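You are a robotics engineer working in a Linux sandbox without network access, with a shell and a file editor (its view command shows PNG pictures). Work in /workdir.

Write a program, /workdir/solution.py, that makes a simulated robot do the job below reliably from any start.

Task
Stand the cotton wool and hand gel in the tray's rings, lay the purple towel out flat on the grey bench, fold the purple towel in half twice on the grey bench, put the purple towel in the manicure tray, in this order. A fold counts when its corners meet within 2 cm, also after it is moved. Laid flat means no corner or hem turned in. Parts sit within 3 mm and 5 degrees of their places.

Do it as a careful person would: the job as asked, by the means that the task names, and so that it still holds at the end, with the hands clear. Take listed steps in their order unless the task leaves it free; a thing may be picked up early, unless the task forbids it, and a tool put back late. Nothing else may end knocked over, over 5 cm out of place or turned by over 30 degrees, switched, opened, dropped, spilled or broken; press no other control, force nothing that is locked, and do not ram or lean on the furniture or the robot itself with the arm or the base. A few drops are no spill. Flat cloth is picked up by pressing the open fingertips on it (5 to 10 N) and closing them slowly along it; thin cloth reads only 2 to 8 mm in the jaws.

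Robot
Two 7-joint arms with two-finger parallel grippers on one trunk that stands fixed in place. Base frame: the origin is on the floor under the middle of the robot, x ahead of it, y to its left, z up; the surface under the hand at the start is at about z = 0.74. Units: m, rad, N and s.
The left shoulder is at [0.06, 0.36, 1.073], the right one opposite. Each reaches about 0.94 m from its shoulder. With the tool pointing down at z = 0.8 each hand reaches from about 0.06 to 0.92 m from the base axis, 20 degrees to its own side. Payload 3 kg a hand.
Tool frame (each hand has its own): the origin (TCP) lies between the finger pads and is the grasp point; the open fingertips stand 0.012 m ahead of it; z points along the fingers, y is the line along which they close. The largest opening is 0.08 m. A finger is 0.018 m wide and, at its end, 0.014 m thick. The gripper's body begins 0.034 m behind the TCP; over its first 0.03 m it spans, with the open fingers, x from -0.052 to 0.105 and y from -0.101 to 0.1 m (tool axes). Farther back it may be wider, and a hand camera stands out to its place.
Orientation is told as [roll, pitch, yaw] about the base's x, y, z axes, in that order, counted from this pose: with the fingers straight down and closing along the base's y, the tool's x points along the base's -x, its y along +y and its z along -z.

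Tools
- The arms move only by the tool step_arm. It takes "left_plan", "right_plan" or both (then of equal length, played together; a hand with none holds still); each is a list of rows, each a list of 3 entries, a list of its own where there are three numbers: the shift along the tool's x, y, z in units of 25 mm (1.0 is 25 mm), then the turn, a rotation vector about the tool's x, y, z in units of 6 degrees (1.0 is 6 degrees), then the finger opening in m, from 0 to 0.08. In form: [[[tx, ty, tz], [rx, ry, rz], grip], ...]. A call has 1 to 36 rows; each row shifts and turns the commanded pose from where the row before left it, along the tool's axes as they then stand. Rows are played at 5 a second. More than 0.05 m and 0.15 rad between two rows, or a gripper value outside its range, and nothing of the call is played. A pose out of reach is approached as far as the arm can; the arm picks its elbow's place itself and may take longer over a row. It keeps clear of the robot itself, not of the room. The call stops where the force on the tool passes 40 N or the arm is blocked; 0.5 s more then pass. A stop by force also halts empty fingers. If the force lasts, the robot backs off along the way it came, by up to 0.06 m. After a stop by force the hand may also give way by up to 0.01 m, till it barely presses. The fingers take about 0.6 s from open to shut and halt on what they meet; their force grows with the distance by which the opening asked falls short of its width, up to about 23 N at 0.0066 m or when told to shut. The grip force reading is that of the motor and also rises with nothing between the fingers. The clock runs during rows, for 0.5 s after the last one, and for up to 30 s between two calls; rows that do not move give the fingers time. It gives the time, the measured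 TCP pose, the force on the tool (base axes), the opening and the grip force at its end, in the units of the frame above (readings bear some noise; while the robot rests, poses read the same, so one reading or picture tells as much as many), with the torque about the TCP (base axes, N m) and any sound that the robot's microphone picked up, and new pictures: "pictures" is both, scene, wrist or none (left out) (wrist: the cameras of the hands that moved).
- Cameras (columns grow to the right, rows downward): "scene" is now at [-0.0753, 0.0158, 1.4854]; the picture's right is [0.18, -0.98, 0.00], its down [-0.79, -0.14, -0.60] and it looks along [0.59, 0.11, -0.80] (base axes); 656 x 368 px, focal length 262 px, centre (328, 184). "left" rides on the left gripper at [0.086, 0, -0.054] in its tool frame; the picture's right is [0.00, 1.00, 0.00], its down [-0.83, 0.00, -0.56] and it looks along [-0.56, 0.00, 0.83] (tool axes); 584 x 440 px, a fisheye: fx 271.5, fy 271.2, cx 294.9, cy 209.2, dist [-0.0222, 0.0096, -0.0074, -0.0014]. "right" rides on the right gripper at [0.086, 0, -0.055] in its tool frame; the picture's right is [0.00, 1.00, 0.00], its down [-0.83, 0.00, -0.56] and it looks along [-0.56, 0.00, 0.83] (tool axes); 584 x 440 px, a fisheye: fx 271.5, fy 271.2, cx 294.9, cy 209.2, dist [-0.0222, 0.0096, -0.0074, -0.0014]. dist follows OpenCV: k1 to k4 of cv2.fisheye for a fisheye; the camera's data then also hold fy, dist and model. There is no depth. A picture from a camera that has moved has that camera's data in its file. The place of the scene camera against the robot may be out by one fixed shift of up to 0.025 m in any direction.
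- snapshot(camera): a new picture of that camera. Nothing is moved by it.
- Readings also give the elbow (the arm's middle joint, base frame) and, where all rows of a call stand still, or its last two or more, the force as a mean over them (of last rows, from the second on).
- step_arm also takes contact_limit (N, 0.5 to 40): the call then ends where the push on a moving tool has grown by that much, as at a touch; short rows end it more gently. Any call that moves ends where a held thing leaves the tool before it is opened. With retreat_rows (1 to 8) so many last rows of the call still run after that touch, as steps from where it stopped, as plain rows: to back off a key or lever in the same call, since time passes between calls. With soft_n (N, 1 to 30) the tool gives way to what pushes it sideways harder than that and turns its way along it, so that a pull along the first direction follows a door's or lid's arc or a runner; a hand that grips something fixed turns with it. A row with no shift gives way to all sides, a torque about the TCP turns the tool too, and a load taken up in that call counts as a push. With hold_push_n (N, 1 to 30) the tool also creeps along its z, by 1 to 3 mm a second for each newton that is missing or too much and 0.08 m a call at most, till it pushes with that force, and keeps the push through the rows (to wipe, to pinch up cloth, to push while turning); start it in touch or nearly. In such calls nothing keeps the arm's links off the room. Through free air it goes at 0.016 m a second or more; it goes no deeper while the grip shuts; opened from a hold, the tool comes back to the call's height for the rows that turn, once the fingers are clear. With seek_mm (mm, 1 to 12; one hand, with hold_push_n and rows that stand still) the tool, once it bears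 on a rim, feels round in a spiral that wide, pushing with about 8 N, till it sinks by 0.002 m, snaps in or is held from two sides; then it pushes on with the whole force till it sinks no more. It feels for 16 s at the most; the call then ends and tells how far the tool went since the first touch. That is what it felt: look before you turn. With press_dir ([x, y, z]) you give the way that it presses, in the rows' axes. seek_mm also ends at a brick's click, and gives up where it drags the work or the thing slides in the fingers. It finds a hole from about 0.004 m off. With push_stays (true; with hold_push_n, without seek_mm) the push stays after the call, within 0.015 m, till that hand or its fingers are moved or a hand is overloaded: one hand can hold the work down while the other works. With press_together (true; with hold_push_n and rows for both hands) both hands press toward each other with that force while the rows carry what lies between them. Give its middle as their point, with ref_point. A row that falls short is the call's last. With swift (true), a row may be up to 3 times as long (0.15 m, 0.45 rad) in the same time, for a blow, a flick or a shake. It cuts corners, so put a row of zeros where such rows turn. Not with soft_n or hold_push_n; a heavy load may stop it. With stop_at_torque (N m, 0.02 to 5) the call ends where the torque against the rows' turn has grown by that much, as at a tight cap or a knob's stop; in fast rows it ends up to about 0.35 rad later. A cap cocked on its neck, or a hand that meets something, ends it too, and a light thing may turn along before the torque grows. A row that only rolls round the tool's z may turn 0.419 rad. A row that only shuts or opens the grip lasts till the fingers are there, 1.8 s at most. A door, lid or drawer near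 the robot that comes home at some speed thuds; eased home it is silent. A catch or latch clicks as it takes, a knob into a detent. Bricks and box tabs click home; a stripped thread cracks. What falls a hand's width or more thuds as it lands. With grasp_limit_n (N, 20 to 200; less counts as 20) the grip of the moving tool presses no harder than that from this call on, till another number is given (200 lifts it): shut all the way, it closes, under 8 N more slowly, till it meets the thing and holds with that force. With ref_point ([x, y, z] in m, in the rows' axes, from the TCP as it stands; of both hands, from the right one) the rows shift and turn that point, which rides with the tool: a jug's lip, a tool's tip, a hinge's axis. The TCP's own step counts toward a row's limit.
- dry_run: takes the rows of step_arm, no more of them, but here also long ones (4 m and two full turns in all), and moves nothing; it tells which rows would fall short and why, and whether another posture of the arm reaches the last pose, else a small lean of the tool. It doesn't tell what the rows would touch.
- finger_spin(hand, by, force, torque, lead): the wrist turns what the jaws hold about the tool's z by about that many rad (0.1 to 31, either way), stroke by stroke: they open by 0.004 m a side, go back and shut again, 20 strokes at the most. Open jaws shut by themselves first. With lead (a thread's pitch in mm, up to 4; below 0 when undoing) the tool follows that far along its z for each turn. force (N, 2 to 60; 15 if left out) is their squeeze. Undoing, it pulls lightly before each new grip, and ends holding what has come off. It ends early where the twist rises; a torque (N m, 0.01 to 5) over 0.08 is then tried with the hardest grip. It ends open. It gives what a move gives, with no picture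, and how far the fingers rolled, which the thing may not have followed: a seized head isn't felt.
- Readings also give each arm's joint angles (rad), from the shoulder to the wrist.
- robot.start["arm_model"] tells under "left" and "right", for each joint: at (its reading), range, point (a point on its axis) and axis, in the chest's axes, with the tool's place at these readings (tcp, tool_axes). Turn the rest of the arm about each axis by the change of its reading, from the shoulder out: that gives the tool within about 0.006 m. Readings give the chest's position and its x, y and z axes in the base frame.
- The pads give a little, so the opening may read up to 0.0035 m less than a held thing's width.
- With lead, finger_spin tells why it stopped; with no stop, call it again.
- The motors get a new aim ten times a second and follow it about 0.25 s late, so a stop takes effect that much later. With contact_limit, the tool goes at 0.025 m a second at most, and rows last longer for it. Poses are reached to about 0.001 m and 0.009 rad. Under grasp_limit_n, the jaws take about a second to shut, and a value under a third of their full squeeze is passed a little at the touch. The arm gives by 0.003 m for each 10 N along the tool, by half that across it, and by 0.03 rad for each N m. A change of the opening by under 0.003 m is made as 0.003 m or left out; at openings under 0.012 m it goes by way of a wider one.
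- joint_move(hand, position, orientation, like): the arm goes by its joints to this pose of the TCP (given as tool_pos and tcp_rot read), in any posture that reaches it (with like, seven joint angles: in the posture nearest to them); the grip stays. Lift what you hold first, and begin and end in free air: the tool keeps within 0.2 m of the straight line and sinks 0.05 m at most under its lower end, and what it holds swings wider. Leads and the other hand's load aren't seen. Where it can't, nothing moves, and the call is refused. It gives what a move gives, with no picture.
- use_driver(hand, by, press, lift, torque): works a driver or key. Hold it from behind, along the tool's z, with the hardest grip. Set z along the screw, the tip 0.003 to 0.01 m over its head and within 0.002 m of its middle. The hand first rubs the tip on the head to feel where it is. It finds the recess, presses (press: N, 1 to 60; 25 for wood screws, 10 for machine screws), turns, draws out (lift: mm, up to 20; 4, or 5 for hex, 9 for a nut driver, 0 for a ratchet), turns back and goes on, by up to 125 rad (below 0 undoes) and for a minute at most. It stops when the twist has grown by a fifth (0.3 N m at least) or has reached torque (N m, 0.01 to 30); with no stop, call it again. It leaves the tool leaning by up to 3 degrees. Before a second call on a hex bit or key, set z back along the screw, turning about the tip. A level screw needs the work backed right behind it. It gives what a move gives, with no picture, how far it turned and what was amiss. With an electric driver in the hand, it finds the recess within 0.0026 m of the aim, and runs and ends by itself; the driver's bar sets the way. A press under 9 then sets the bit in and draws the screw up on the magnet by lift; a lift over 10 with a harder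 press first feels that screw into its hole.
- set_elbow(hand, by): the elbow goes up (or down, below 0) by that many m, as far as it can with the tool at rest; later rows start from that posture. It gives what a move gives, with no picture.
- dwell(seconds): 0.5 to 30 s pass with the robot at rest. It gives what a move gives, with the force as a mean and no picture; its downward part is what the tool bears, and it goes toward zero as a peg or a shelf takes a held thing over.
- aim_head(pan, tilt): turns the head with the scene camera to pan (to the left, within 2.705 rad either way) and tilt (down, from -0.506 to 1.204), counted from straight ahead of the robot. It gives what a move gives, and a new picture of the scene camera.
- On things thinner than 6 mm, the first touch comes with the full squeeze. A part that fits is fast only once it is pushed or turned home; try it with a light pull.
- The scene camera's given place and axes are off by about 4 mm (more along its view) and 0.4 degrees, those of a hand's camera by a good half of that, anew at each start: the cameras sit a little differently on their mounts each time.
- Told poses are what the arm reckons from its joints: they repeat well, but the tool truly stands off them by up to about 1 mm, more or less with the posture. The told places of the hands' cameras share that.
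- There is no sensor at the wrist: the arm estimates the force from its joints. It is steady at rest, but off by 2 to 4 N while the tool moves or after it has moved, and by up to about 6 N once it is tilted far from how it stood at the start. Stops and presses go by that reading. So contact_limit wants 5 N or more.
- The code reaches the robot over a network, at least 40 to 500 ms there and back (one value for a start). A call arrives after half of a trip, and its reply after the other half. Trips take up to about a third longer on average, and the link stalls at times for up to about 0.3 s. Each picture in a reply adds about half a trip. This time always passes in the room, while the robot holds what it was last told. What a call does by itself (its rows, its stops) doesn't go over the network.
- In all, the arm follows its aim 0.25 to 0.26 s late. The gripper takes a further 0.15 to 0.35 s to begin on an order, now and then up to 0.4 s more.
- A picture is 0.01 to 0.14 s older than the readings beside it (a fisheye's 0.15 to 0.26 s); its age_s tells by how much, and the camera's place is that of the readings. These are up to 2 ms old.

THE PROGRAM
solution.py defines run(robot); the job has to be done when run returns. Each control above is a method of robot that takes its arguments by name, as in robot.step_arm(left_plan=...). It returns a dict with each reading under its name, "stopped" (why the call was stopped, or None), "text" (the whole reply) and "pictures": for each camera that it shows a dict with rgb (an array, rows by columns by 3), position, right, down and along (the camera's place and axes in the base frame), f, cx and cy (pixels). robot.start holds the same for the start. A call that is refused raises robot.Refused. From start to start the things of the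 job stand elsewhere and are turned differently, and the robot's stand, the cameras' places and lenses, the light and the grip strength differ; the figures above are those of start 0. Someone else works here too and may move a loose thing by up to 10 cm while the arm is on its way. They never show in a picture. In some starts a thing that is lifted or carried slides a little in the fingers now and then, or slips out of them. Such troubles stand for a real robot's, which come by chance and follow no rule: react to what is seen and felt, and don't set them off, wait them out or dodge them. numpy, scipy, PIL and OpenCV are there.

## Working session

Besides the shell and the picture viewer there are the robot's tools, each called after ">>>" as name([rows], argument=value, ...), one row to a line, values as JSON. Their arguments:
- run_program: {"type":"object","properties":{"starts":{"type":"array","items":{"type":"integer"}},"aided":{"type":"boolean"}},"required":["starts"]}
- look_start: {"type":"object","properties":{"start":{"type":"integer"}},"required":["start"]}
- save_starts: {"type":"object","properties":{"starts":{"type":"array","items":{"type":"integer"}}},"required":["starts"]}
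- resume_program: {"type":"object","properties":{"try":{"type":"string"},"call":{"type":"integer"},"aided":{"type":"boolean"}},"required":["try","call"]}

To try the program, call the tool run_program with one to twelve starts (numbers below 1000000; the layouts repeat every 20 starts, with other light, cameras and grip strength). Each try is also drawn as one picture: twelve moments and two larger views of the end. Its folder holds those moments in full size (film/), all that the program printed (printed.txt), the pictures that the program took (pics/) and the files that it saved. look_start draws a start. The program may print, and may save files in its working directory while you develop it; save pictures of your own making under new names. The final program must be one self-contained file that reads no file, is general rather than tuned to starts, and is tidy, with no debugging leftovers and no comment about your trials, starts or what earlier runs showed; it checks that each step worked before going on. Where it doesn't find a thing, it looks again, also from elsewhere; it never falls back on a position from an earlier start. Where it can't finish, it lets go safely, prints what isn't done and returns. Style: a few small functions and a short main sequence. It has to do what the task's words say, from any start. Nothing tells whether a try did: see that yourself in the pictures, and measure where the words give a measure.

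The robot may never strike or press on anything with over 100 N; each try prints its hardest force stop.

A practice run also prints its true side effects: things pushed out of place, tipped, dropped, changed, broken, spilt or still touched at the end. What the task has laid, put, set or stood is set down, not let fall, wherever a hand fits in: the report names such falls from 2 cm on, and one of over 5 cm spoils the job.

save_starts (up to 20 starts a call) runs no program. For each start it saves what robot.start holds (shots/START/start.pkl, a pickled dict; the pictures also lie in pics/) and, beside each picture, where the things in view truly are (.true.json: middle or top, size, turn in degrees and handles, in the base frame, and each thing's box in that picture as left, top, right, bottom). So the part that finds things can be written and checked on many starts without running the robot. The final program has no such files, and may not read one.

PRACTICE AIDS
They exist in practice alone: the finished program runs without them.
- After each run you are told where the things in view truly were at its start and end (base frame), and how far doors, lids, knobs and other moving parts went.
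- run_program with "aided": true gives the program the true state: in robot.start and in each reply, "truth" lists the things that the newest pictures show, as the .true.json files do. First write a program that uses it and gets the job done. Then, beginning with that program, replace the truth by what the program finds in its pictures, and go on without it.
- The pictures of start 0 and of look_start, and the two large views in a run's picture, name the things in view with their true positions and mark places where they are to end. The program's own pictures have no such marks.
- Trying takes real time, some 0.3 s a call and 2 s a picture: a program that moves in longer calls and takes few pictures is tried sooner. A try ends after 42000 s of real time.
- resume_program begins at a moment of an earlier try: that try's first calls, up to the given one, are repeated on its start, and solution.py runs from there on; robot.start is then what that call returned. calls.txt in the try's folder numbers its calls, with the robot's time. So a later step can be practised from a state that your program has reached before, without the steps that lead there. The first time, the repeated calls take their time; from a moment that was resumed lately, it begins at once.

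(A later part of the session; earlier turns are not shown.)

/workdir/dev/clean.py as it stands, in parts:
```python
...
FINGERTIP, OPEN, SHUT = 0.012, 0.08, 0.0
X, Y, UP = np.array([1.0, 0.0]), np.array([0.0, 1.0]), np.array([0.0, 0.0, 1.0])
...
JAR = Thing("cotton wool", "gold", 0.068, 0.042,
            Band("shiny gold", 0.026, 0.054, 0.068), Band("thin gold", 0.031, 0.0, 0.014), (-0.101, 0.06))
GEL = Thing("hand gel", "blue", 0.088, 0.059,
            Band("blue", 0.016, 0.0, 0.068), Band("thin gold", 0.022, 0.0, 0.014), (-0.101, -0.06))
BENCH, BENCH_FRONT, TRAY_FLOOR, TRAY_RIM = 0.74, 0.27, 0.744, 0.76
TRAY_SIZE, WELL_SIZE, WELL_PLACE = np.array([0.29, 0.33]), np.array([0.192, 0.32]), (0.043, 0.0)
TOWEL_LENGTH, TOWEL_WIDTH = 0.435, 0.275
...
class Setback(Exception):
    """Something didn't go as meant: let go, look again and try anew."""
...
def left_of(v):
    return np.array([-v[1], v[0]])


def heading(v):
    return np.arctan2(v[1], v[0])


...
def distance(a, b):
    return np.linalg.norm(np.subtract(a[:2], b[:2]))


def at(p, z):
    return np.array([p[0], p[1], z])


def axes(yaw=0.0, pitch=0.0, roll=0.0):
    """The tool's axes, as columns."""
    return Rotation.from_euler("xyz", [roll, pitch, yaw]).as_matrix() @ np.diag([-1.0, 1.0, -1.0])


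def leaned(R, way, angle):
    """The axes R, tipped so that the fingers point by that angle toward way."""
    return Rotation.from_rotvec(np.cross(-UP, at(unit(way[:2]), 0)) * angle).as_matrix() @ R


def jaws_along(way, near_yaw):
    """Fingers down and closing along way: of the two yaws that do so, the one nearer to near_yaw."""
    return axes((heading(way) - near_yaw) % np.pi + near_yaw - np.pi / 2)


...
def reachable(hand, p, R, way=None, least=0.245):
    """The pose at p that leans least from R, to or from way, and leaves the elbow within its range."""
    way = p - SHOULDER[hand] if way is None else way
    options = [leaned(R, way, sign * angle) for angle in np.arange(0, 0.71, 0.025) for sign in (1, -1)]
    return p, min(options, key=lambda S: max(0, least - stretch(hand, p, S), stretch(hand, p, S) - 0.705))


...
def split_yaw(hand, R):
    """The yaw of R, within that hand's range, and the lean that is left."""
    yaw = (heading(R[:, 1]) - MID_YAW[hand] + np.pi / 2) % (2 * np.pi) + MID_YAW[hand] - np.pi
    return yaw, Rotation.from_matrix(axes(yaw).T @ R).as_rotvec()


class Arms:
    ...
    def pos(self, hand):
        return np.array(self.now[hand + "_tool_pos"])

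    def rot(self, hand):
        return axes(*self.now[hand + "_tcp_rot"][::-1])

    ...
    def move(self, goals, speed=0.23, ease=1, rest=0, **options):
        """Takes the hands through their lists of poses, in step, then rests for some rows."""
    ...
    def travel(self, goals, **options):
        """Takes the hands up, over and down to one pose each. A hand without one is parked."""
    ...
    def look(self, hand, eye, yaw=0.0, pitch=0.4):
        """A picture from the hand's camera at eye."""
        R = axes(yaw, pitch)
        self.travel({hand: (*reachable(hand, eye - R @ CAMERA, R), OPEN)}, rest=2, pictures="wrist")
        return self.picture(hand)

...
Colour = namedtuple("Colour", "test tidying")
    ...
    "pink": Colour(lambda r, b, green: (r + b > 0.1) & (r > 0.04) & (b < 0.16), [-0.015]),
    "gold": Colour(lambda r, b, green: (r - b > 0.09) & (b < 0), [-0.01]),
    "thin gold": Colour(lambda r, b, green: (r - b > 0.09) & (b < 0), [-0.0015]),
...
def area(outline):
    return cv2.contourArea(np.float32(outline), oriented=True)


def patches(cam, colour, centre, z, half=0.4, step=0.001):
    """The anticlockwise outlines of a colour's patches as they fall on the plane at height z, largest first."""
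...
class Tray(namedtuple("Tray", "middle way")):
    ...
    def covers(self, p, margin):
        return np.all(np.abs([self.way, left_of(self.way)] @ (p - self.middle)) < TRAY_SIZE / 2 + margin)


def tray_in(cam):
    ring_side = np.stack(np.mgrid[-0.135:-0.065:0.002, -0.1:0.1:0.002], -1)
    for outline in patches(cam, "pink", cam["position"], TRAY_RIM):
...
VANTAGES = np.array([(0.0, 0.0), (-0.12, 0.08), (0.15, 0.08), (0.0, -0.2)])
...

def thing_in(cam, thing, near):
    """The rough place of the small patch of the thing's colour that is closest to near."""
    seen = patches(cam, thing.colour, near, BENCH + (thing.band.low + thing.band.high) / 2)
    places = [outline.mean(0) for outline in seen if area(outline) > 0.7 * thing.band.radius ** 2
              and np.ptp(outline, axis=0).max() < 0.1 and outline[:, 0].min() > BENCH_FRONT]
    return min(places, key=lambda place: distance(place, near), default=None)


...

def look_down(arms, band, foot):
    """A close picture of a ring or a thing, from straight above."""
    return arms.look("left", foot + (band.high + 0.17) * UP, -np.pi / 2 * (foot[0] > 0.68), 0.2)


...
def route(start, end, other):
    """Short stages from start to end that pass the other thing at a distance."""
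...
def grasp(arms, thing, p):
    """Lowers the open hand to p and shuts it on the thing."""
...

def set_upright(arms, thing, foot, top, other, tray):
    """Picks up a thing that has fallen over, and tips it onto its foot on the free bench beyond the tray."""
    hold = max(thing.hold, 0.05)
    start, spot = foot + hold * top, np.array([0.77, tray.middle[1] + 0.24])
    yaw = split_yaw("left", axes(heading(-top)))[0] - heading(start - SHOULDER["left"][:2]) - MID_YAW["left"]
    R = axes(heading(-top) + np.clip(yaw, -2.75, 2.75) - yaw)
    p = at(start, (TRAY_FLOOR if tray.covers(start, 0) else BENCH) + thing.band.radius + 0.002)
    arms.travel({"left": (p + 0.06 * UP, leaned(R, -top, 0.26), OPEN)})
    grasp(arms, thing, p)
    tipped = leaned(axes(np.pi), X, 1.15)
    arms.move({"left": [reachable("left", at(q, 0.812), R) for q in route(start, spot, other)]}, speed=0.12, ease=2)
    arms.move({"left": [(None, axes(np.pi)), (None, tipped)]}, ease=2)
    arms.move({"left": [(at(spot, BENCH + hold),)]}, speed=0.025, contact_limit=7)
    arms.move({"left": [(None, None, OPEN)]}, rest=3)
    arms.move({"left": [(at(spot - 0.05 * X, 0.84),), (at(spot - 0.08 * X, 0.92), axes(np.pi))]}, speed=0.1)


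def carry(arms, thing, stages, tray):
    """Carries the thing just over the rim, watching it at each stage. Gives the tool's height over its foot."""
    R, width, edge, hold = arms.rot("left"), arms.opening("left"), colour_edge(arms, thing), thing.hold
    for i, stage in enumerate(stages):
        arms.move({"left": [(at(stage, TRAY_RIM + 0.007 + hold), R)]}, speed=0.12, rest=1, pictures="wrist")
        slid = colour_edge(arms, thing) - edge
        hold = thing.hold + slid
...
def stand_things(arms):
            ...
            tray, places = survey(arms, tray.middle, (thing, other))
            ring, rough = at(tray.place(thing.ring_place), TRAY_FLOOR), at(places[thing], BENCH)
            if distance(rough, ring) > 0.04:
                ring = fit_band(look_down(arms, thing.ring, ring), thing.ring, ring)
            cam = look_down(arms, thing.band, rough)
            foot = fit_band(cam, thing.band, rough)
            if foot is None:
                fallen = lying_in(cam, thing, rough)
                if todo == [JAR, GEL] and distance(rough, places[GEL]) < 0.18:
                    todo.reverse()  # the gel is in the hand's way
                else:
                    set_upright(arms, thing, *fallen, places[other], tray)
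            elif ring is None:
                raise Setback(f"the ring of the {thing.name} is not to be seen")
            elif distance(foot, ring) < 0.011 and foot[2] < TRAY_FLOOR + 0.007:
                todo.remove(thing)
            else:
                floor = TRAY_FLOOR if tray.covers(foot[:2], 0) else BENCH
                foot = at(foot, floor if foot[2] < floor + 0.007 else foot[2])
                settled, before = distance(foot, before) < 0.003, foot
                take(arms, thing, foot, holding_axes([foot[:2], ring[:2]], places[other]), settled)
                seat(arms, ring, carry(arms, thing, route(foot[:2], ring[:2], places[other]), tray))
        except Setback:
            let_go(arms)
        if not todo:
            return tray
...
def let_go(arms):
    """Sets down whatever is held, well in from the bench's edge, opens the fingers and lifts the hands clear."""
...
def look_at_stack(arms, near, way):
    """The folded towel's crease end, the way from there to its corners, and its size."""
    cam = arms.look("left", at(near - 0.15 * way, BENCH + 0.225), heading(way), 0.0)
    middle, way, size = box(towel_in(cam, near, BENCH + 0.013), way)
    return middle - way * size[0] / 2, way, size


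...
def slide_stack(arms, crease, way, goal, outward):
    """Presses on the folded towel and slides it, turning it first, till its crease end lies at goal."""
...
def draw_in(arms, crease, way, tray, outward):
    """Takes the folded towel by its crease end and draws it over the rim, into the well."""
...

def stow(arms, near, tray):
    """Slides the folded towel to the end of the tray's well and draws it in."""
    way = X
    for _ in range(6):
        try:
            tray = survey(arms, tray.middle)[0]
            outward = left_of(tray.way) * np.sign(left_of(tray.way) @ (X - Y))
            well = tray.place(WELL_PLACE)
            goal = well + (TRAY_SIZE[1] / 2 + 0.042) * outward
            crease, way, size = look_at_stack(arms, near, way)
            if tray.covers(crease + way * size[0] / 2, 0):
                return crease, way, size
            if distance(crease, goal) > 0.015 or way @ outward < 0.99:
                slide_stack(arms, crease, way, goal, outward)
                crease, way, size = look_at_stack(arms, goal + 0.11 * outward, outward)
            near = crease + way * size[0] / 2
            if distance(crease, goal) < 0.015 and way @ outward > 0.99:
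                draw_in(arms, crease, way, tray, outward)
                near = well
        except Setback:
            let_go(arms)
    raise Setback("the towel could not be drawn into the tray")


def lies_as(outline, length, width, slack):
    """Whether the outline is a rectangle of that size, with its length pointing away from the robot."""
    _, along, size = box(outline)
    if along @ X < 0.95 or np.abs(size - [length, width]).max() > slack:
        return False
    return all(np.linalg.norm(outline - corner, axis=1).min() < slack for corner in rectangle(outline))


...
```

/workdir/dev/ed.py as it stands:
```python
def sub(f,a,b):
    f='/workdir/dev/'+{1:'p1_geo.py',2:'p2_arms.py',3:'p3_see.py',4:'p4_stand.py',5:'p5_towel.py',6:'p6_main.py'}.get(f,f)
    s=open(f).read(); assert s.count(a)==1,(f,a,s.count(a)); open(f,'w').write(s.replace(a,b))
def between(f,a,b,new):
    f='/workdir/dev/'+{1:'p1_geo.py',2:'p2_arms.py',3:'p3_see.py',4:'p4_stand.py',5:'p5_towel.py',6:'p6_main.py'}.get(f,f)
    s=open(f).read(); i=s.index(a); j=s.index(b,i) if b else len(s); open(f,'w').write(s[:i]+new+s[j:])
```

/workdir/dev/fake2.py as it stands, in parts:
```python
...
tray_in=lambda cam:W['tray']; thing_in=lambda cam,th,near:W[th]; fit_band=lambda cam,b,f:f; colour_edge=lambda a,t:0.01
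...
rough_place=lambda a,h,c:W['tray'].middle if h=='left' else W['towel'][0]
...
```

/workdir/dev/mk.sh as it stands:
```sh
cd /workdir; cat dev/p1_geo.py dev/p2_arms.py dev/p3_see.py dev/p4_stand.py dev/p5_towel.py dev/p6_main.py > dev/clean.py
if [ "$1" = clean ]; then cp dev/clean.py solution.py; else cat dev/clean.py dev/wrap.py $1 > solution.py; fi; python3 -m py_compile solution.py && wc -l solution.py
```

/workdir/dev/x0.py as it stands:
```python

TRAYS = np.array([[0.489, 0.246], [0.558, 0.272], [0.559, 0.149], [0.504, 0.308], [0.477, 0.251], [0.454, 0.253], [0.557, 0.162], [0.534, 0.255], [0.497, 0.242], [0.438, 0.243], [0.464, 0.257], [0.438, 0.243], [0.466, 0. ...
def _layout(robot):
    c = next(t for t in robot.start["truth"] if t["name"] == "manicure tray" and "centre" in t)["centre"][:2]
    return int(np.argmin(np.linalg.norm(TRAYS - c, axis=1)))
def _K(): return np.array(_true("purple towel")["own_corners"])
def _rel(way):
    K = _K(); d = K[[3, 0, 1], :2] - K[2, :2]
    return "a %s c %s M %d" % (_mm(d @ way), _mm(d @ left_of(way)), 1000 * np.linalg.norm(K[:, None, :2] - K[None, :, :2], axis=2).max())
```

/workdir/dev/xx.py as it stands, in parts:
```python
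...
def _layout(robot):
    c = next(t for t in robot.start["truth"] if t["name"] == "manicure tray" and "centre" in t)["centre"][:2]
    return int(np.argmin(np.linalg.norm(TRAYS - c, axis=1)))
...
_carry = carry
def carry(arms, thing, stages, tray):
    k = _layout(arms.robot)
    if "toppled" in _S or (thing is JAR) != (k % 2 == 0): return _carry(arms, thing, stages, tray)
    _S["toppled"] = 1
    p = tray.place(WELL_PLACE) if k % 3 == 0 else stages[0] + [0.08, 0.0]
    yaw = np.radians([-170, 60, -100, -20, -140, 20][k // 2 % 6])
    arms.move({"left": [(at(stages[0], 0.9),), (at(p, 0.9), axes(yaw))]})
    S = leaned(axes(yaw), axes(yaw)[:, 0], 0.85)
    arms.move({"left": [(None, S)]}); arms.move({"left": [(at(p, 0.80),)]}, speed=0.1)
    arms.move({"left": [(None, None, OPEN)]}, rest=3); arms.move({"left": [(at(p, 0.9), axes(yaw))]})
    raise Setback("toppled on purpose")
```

```bash
cd /workdir && python3 - <<'E'
exec(open('/workdir/dev/ed.py').read())
sub(3,'''    "gold": Colour(lambda r, b, green: (r - b > 0.09) & (b < 0), [-0.01]),''','''    "gold": Colour(lambda r, b, green: (r - b > 0.09) & (b < 0), [-0.008, 0.014]),''')
between(4,'def thing_in(','def look_down(','''def thing_in(cam, thing, tray):
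    """The rough place of the patch of the thing's colour closest to the tray, or else of a scrap that is no ring's."""
    found = []
    for outline in patches(cam, thing.colour, tray.middle, BENCH + (thing.band.low + thing.band.high) / 2):
        place, scrap = outline.mean(0), area(outline) < 0.7 * thing.band.radius ** 2
        of_ring = scrap and min(distance(place, tray.place(each.ring_place)) for each in (JAR, GEL)) < 0.07
        if np.ptp(outline, axis=0).max() < 0.1 and outline[:, 0].min() > BENCH_FRONT and not of_ring:
            found.append((scrap, distance(place, tray.middle), *place))
    return np.array(min(found)[2:]) if found else None


def survey(arms, near, things=()):
    """Finds the tray, and the rough places of the things, from one vantage after another."""
    tray, places = None, dict.fromkeys(things)
    for offset in VANTAGES:
        cam = arms.look("left", at(near + offset + [0.02, 0.08], BENCH + 0.4))
        tray = tray or tray_in(cam)
        if tray:
            near = tray.middle
            places = {thing: thing_in(cam, thing, tray) if place is None else place for thing, place in places.items()}
            if all(place is not None for place in places.values()):
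                return tray, places
    raise Setback("the tray, the cotton wool or the hand gel is not to be seen")


''')
between(4,'def set_upright(','def carry(','''def set_upright(arms, thing, foot, top, other, tray):
    """Lays a fallen thing on the free bench beyond the tray. If it lies there already, tips it onto its foot."""
    hold, radius = max(thing.hold, 0.05), thing.band.radius
    start, spot = foot + hold * top, np.array([0.72, tray.middle[1] + 0.25])
    ready = distance(start, spot) < 0.06 and top @ Y > 0.95
    facing = -top if ready else other - start
    R = jaws_along(left_of(top), np.clip(split_yaw("left", axes(heading(facing)))[0], -2.0, -0.2))
    lean = 0.3 if ready or distance(start, other) < 0.16 else 0.0
    p, S = reachable("left", at(start, tray.floor_at(start) + radius + 0.002), leaned(R, facing, lean))
    arms.travel({"left": (p + 0.06 * UP, S, 2 * radius + 0.026)})
    grasp(arms, thing, p)
    if ready:
        way = [(at(start, BENCH + hold + 0.012),), (None, leaned(R, top, 1.05))]
    else:
        turn = Rotation.from_euler("z", heading(Y) - heading(top)).as_matrix()
        way = [(at(stage, TRAY_RIM + radius + 0.015),) for stage in route(start, spot, other)] + [(None, turn @ S)]
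    arms.move({"left": way}, speed=0.12, ease=2)
    arms.move({"left": [(at(arms.pos("left"), BENCH + (hold if ready else radius)),)]}, speed=0.025, contact_limit=7)
    arms.move({"left": [(None, None, OPEN)]}, rest=3)
    arms.move({"left": [(arms.pos("left") - 0.08 * arms.rot("left")[:, 2],)]}, speed=0.1)


''')
sub(4,'distance(rough, places[GEL]) < 0.18','distance(rough, places[GEL]) < 0.13')
sub(4,'floor = TRAY_FLOOR if tray.covers(foot[:2], 0) else BENCH','floor = tray.floor_at(foot[:2])')
sub(3,'''< TRAY_SIZE / 2 + margin)
''','''< TRAY_SIZE / 2 + margin)

    def floor_at(self, p):
        return TRAY_FLOOR if self.covers(p, 0) else BENCH
''')
between(5,'def stow(','def lies_as(','''def stow(arms, near, tray):
    """Slides the folded towel to the end of the tray's well and draws it in."""
    way = X
    for _ in range(6):
        try:
            tray = survey(arms, tray.middle)[0]
            outward = left_of(tray.way) * np.sign(left_of(tray.way) @ (X - Y))
            well = tray.place(WELL_PLACE)
            goal = well + (TRAY_SIZE[1] / 2 + 0.042) * outward
            crease, way, size = look_at_stack(arms, near, way)
            if tray.covers(crease + way * size[0] / 2, 0):
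                break
            if distance(crease, goal) > 0.015 or way @ outward < 0.99:
                slide_stack(arms, crease, way, goal, outward)
                crease, way, size = look_at_stack(arms, goal + 0.11 * outward, outward)
            near = crease + way * size[0] / 2
            if distance(crease, goal) < 0.015 and way @ outward > 0.99:
                draw_in(arms, crease, way, tray, outward)
                near = well
        except Setback:
            let_go(arms)
    else:
        raise Setback("the towel could not be drawn into the tray")
    if not tray.covers(crease + way * size[0], 0) or np.abs(size - [TOWEL_LENGTH / 2, TOWEL_WIDTH / 2]).max() > 0.04:
        raise Setback("the towel does not lie neatly inside the tray")


''')
sub(6,'''        stow(arms, near, tray)
''','''        stow(arms, near, tray)
        arms.travel({})
''')
E
cat > dev/x3.py <<'E'
_carry = carry
def carry(arms, thing, stages, tray):
    k = _layout(arms.robot)
    if "toppled" in _S or (thing is JAR) != (k % 2 == 0): return _carry(arms, thing, stages, tray)
    _S["toppled"] = 1
    p = tray.place(WELL_PLACE) if k % 3 == 0 else stages[0] + [0.08, -0.02]
    yaw = np.radians([-170, -60, -100, -20, -140, -190][k // 2 % 6])
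    arms.move({"left": [(at(stages[0], 0.9),), (at(p, 0.9), axes(yaw))]})
    S = leaned(axes(yaw), axes(yaw)[:, 0], 0.8 if thing is JAR else 0.55)
    arms.move({"left": [(None, S)]}); arms.move({"left": [(at(p, 0.797 if thing is JAR else 0.806),)]}, speed=0.1)
    arms.move({"left": [(None, None, OPEN)]}, rest=3); arms.move({"left": [(at(p, 0.9), axes(yaw))]})
    raise Setback("toppled on purpose")
_stand_things = stand_things
def stand_things(arms):
    try: return _stand_things(arms)
    except Setback: return survey(arms, rough_place(arms, "left", "pink"))[0]
E
cat dev/x0.py dev/x3.py > dev/xx.py; sh dev/mk.sh dev/xx.py; cat dev/fake2.py | head -60; python3 dev/fake2.py | tail
```

```text
935 solution.py
# offline stand-in with faked perception: catches crashes, long rows and poses out of the reach band
import sys,pickle,json,glob,os,inspect
os.chdir('/tmp'); exec(open('/workdir/dev/clean.py').read())
G=globals(); real={k:G[k] for k in G if callable(G[k])}; W={}; seen={}
def who(): return [f.function for f in inspect.stack()[2:9] if f.function not in('play','move','travel','step_arm','look','together','<dictcomp>','g')][0]
class Fake:
    class Refused(Exception): pass
    def __init__(s,n):
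        s.start=pickle.load(open(f'/workdir/shots/{n}/start.pkl','rb')); s.now=dict(s.start); s.lay=n; s.rows=0
    def step_arm(s,left_plan=None,right_plan=None,**kw):
        s.now=dict(s.now)
        if left_plan and right_plan: assert len(left_plan)==len(right_plan)
        s.rows+=len(left_plan or right_plan)+3
        for h,plan in (('left',left_plan),('right',right_plan)):
            if plan is None: continue
            assert 1<=len(plan)<=36
            p=np.array(s.now[h+'_tool_pos']); R=axes(*s.now[h+'_tcp_rot'][::-1]); lo,hi,ylo,yhi=9,0,999,-999
            for t,r,g in plan:
                assert np.linalg.norm(t)*0.025<=0.05 and np.linalg.norm(r)*np.radians(6)<=0.15 and 0<=g<=0.08,(who(),t,r,g)
                p=p+R@np.array(t)*0.025; R=R@Rotation.from_rotvec(np.array(r)*np.radians(6)).as_matrix()
                d=stretch(h,p,R); lo,hi=min(lo,d),max(hi,d); y=np.degrees(split_yaw(h,R)[0]-heading(p-SHOULDER[h])); ylo,yhi=min(y,ylo),max(y,yhi)
            mid=np.degrees(MID_YAW[h])
            if lo<0.235 or hi>0.71 or ylo<mid-162 or yhi>mid+162: seen.setdefault((who(),h),[]).append('%d:d%.3f-%.3f y%.0f..%.0f'%(s.lay,lo,hi,ylo,yhi))
            s.now[h+'_tool_pos']=p.tolist(); s.now[h+'_tcp_rot']=Rotation.from_matrix(R@np.diag([-1.,1,-1])).as_euler('xyz').tolist(); s.now[h+'_opening']=max(g,W['held'])
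        s.now['stopped']=None; s.now['text']=''
        return s.now
Arms.picture=lambda s,h:dict(position=s.pos(h)+s.rot(h)@CAMERA)
def poly(c,u,l,w):
    k=[c+u*a*l/2+left_of(u)*b*w/2 for a,b in((-1,1),(-1,-1),(1,-1),(1,1))]
    return evenly(np.vstack([np.linspace(k[i],k[(i+1)%4],300) for i in range(4)]))
def after(name,fn,before=None):
    def g(*a,**k):
        if before: before(*a)
        o=real[name](*a,**k); fn(*a); return o
    G[name]=g
tray_in=lambda cam:W['tray']; thing_in=lambda cam,th,near:W[th]; fit_band=lambda cam,b,f:f; colour_edge=lambda a,t:0.01
towel_in=lambda cam,near,z:poly(*W['towel']); patches=lambda *a:[]
rough_place=lambda a,h,c:W['tray'].middle if h=='left' else W['towel'][0]
after('take',lambda *a:0,lambda A,th,*a:W.update(held=2*th.band.radius,th=th))
after('seat',lambda A,r,h:W.update({W['th']:r[:2],'held':0.016}))
after('lay_flat',lambda A,o,l:W.update(towel=(np.array([.54,l]),X,.435,.275)))
after('fold_lengthwise',lambda A,o:W.update(towel=(W['towel'][0]+.069*Y,X,.435,.137)))
after('fold_across',lambda A,o:W.update(towel=(W['towel'][0]+.109*X,X,.217,.137)))
after('slide_stack',lambda A,c,w,g,o:W.update(towel=(g+.108*o,o,.217,.137)))
after('draw_in',lambda A,c,w,t,o:W.update(towel=(t.place(WELL_PLACE),o,.217,.137)))
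if os.path.exists('/workdir/dev/fake_extra.py'): exec(open('/workdir/dev/fake_extra.py').read())
T_=[]
for n in range(20):
    T={t['name']:t for t in json.load(open(glob.glob(f'/workdir/shots/{n}/pics/*scene.true.json')[0]))['things'] if 'centre' in t}
    tr=T['manicure tray']; K=np.array(T['purple towel']['own_corners'])[:,:2]; u=left_of(unit(K[3]-K[2]))
    W.update({'tray':Tray(np.array(tr['centre'][:2]),toward(np.radians(tr['yaw']))),JAR:np.array(T['cotton wool jar']['centre'][:2]),GEL:np.array(T['hand gel bottle']['centre'][:2]),'held':0,'towel':((K[2]+K[3])/2+.1*u,u,.2,.27)})
    r=Fake(n); run(r); T_.append(r.rows//5)
print('seconds',T_)
for k,v in seen.items(): print(k,len(v),v[:5])
seconds [185, 168, 183, 168, 164, 178, 163, 168, 168, 166, 164, 166, 165, 161, 167, 167, 166, 189, 168, 164]
('slide_stack', 'left') 1 ['6:d0.648-0.711 y18..43']
```

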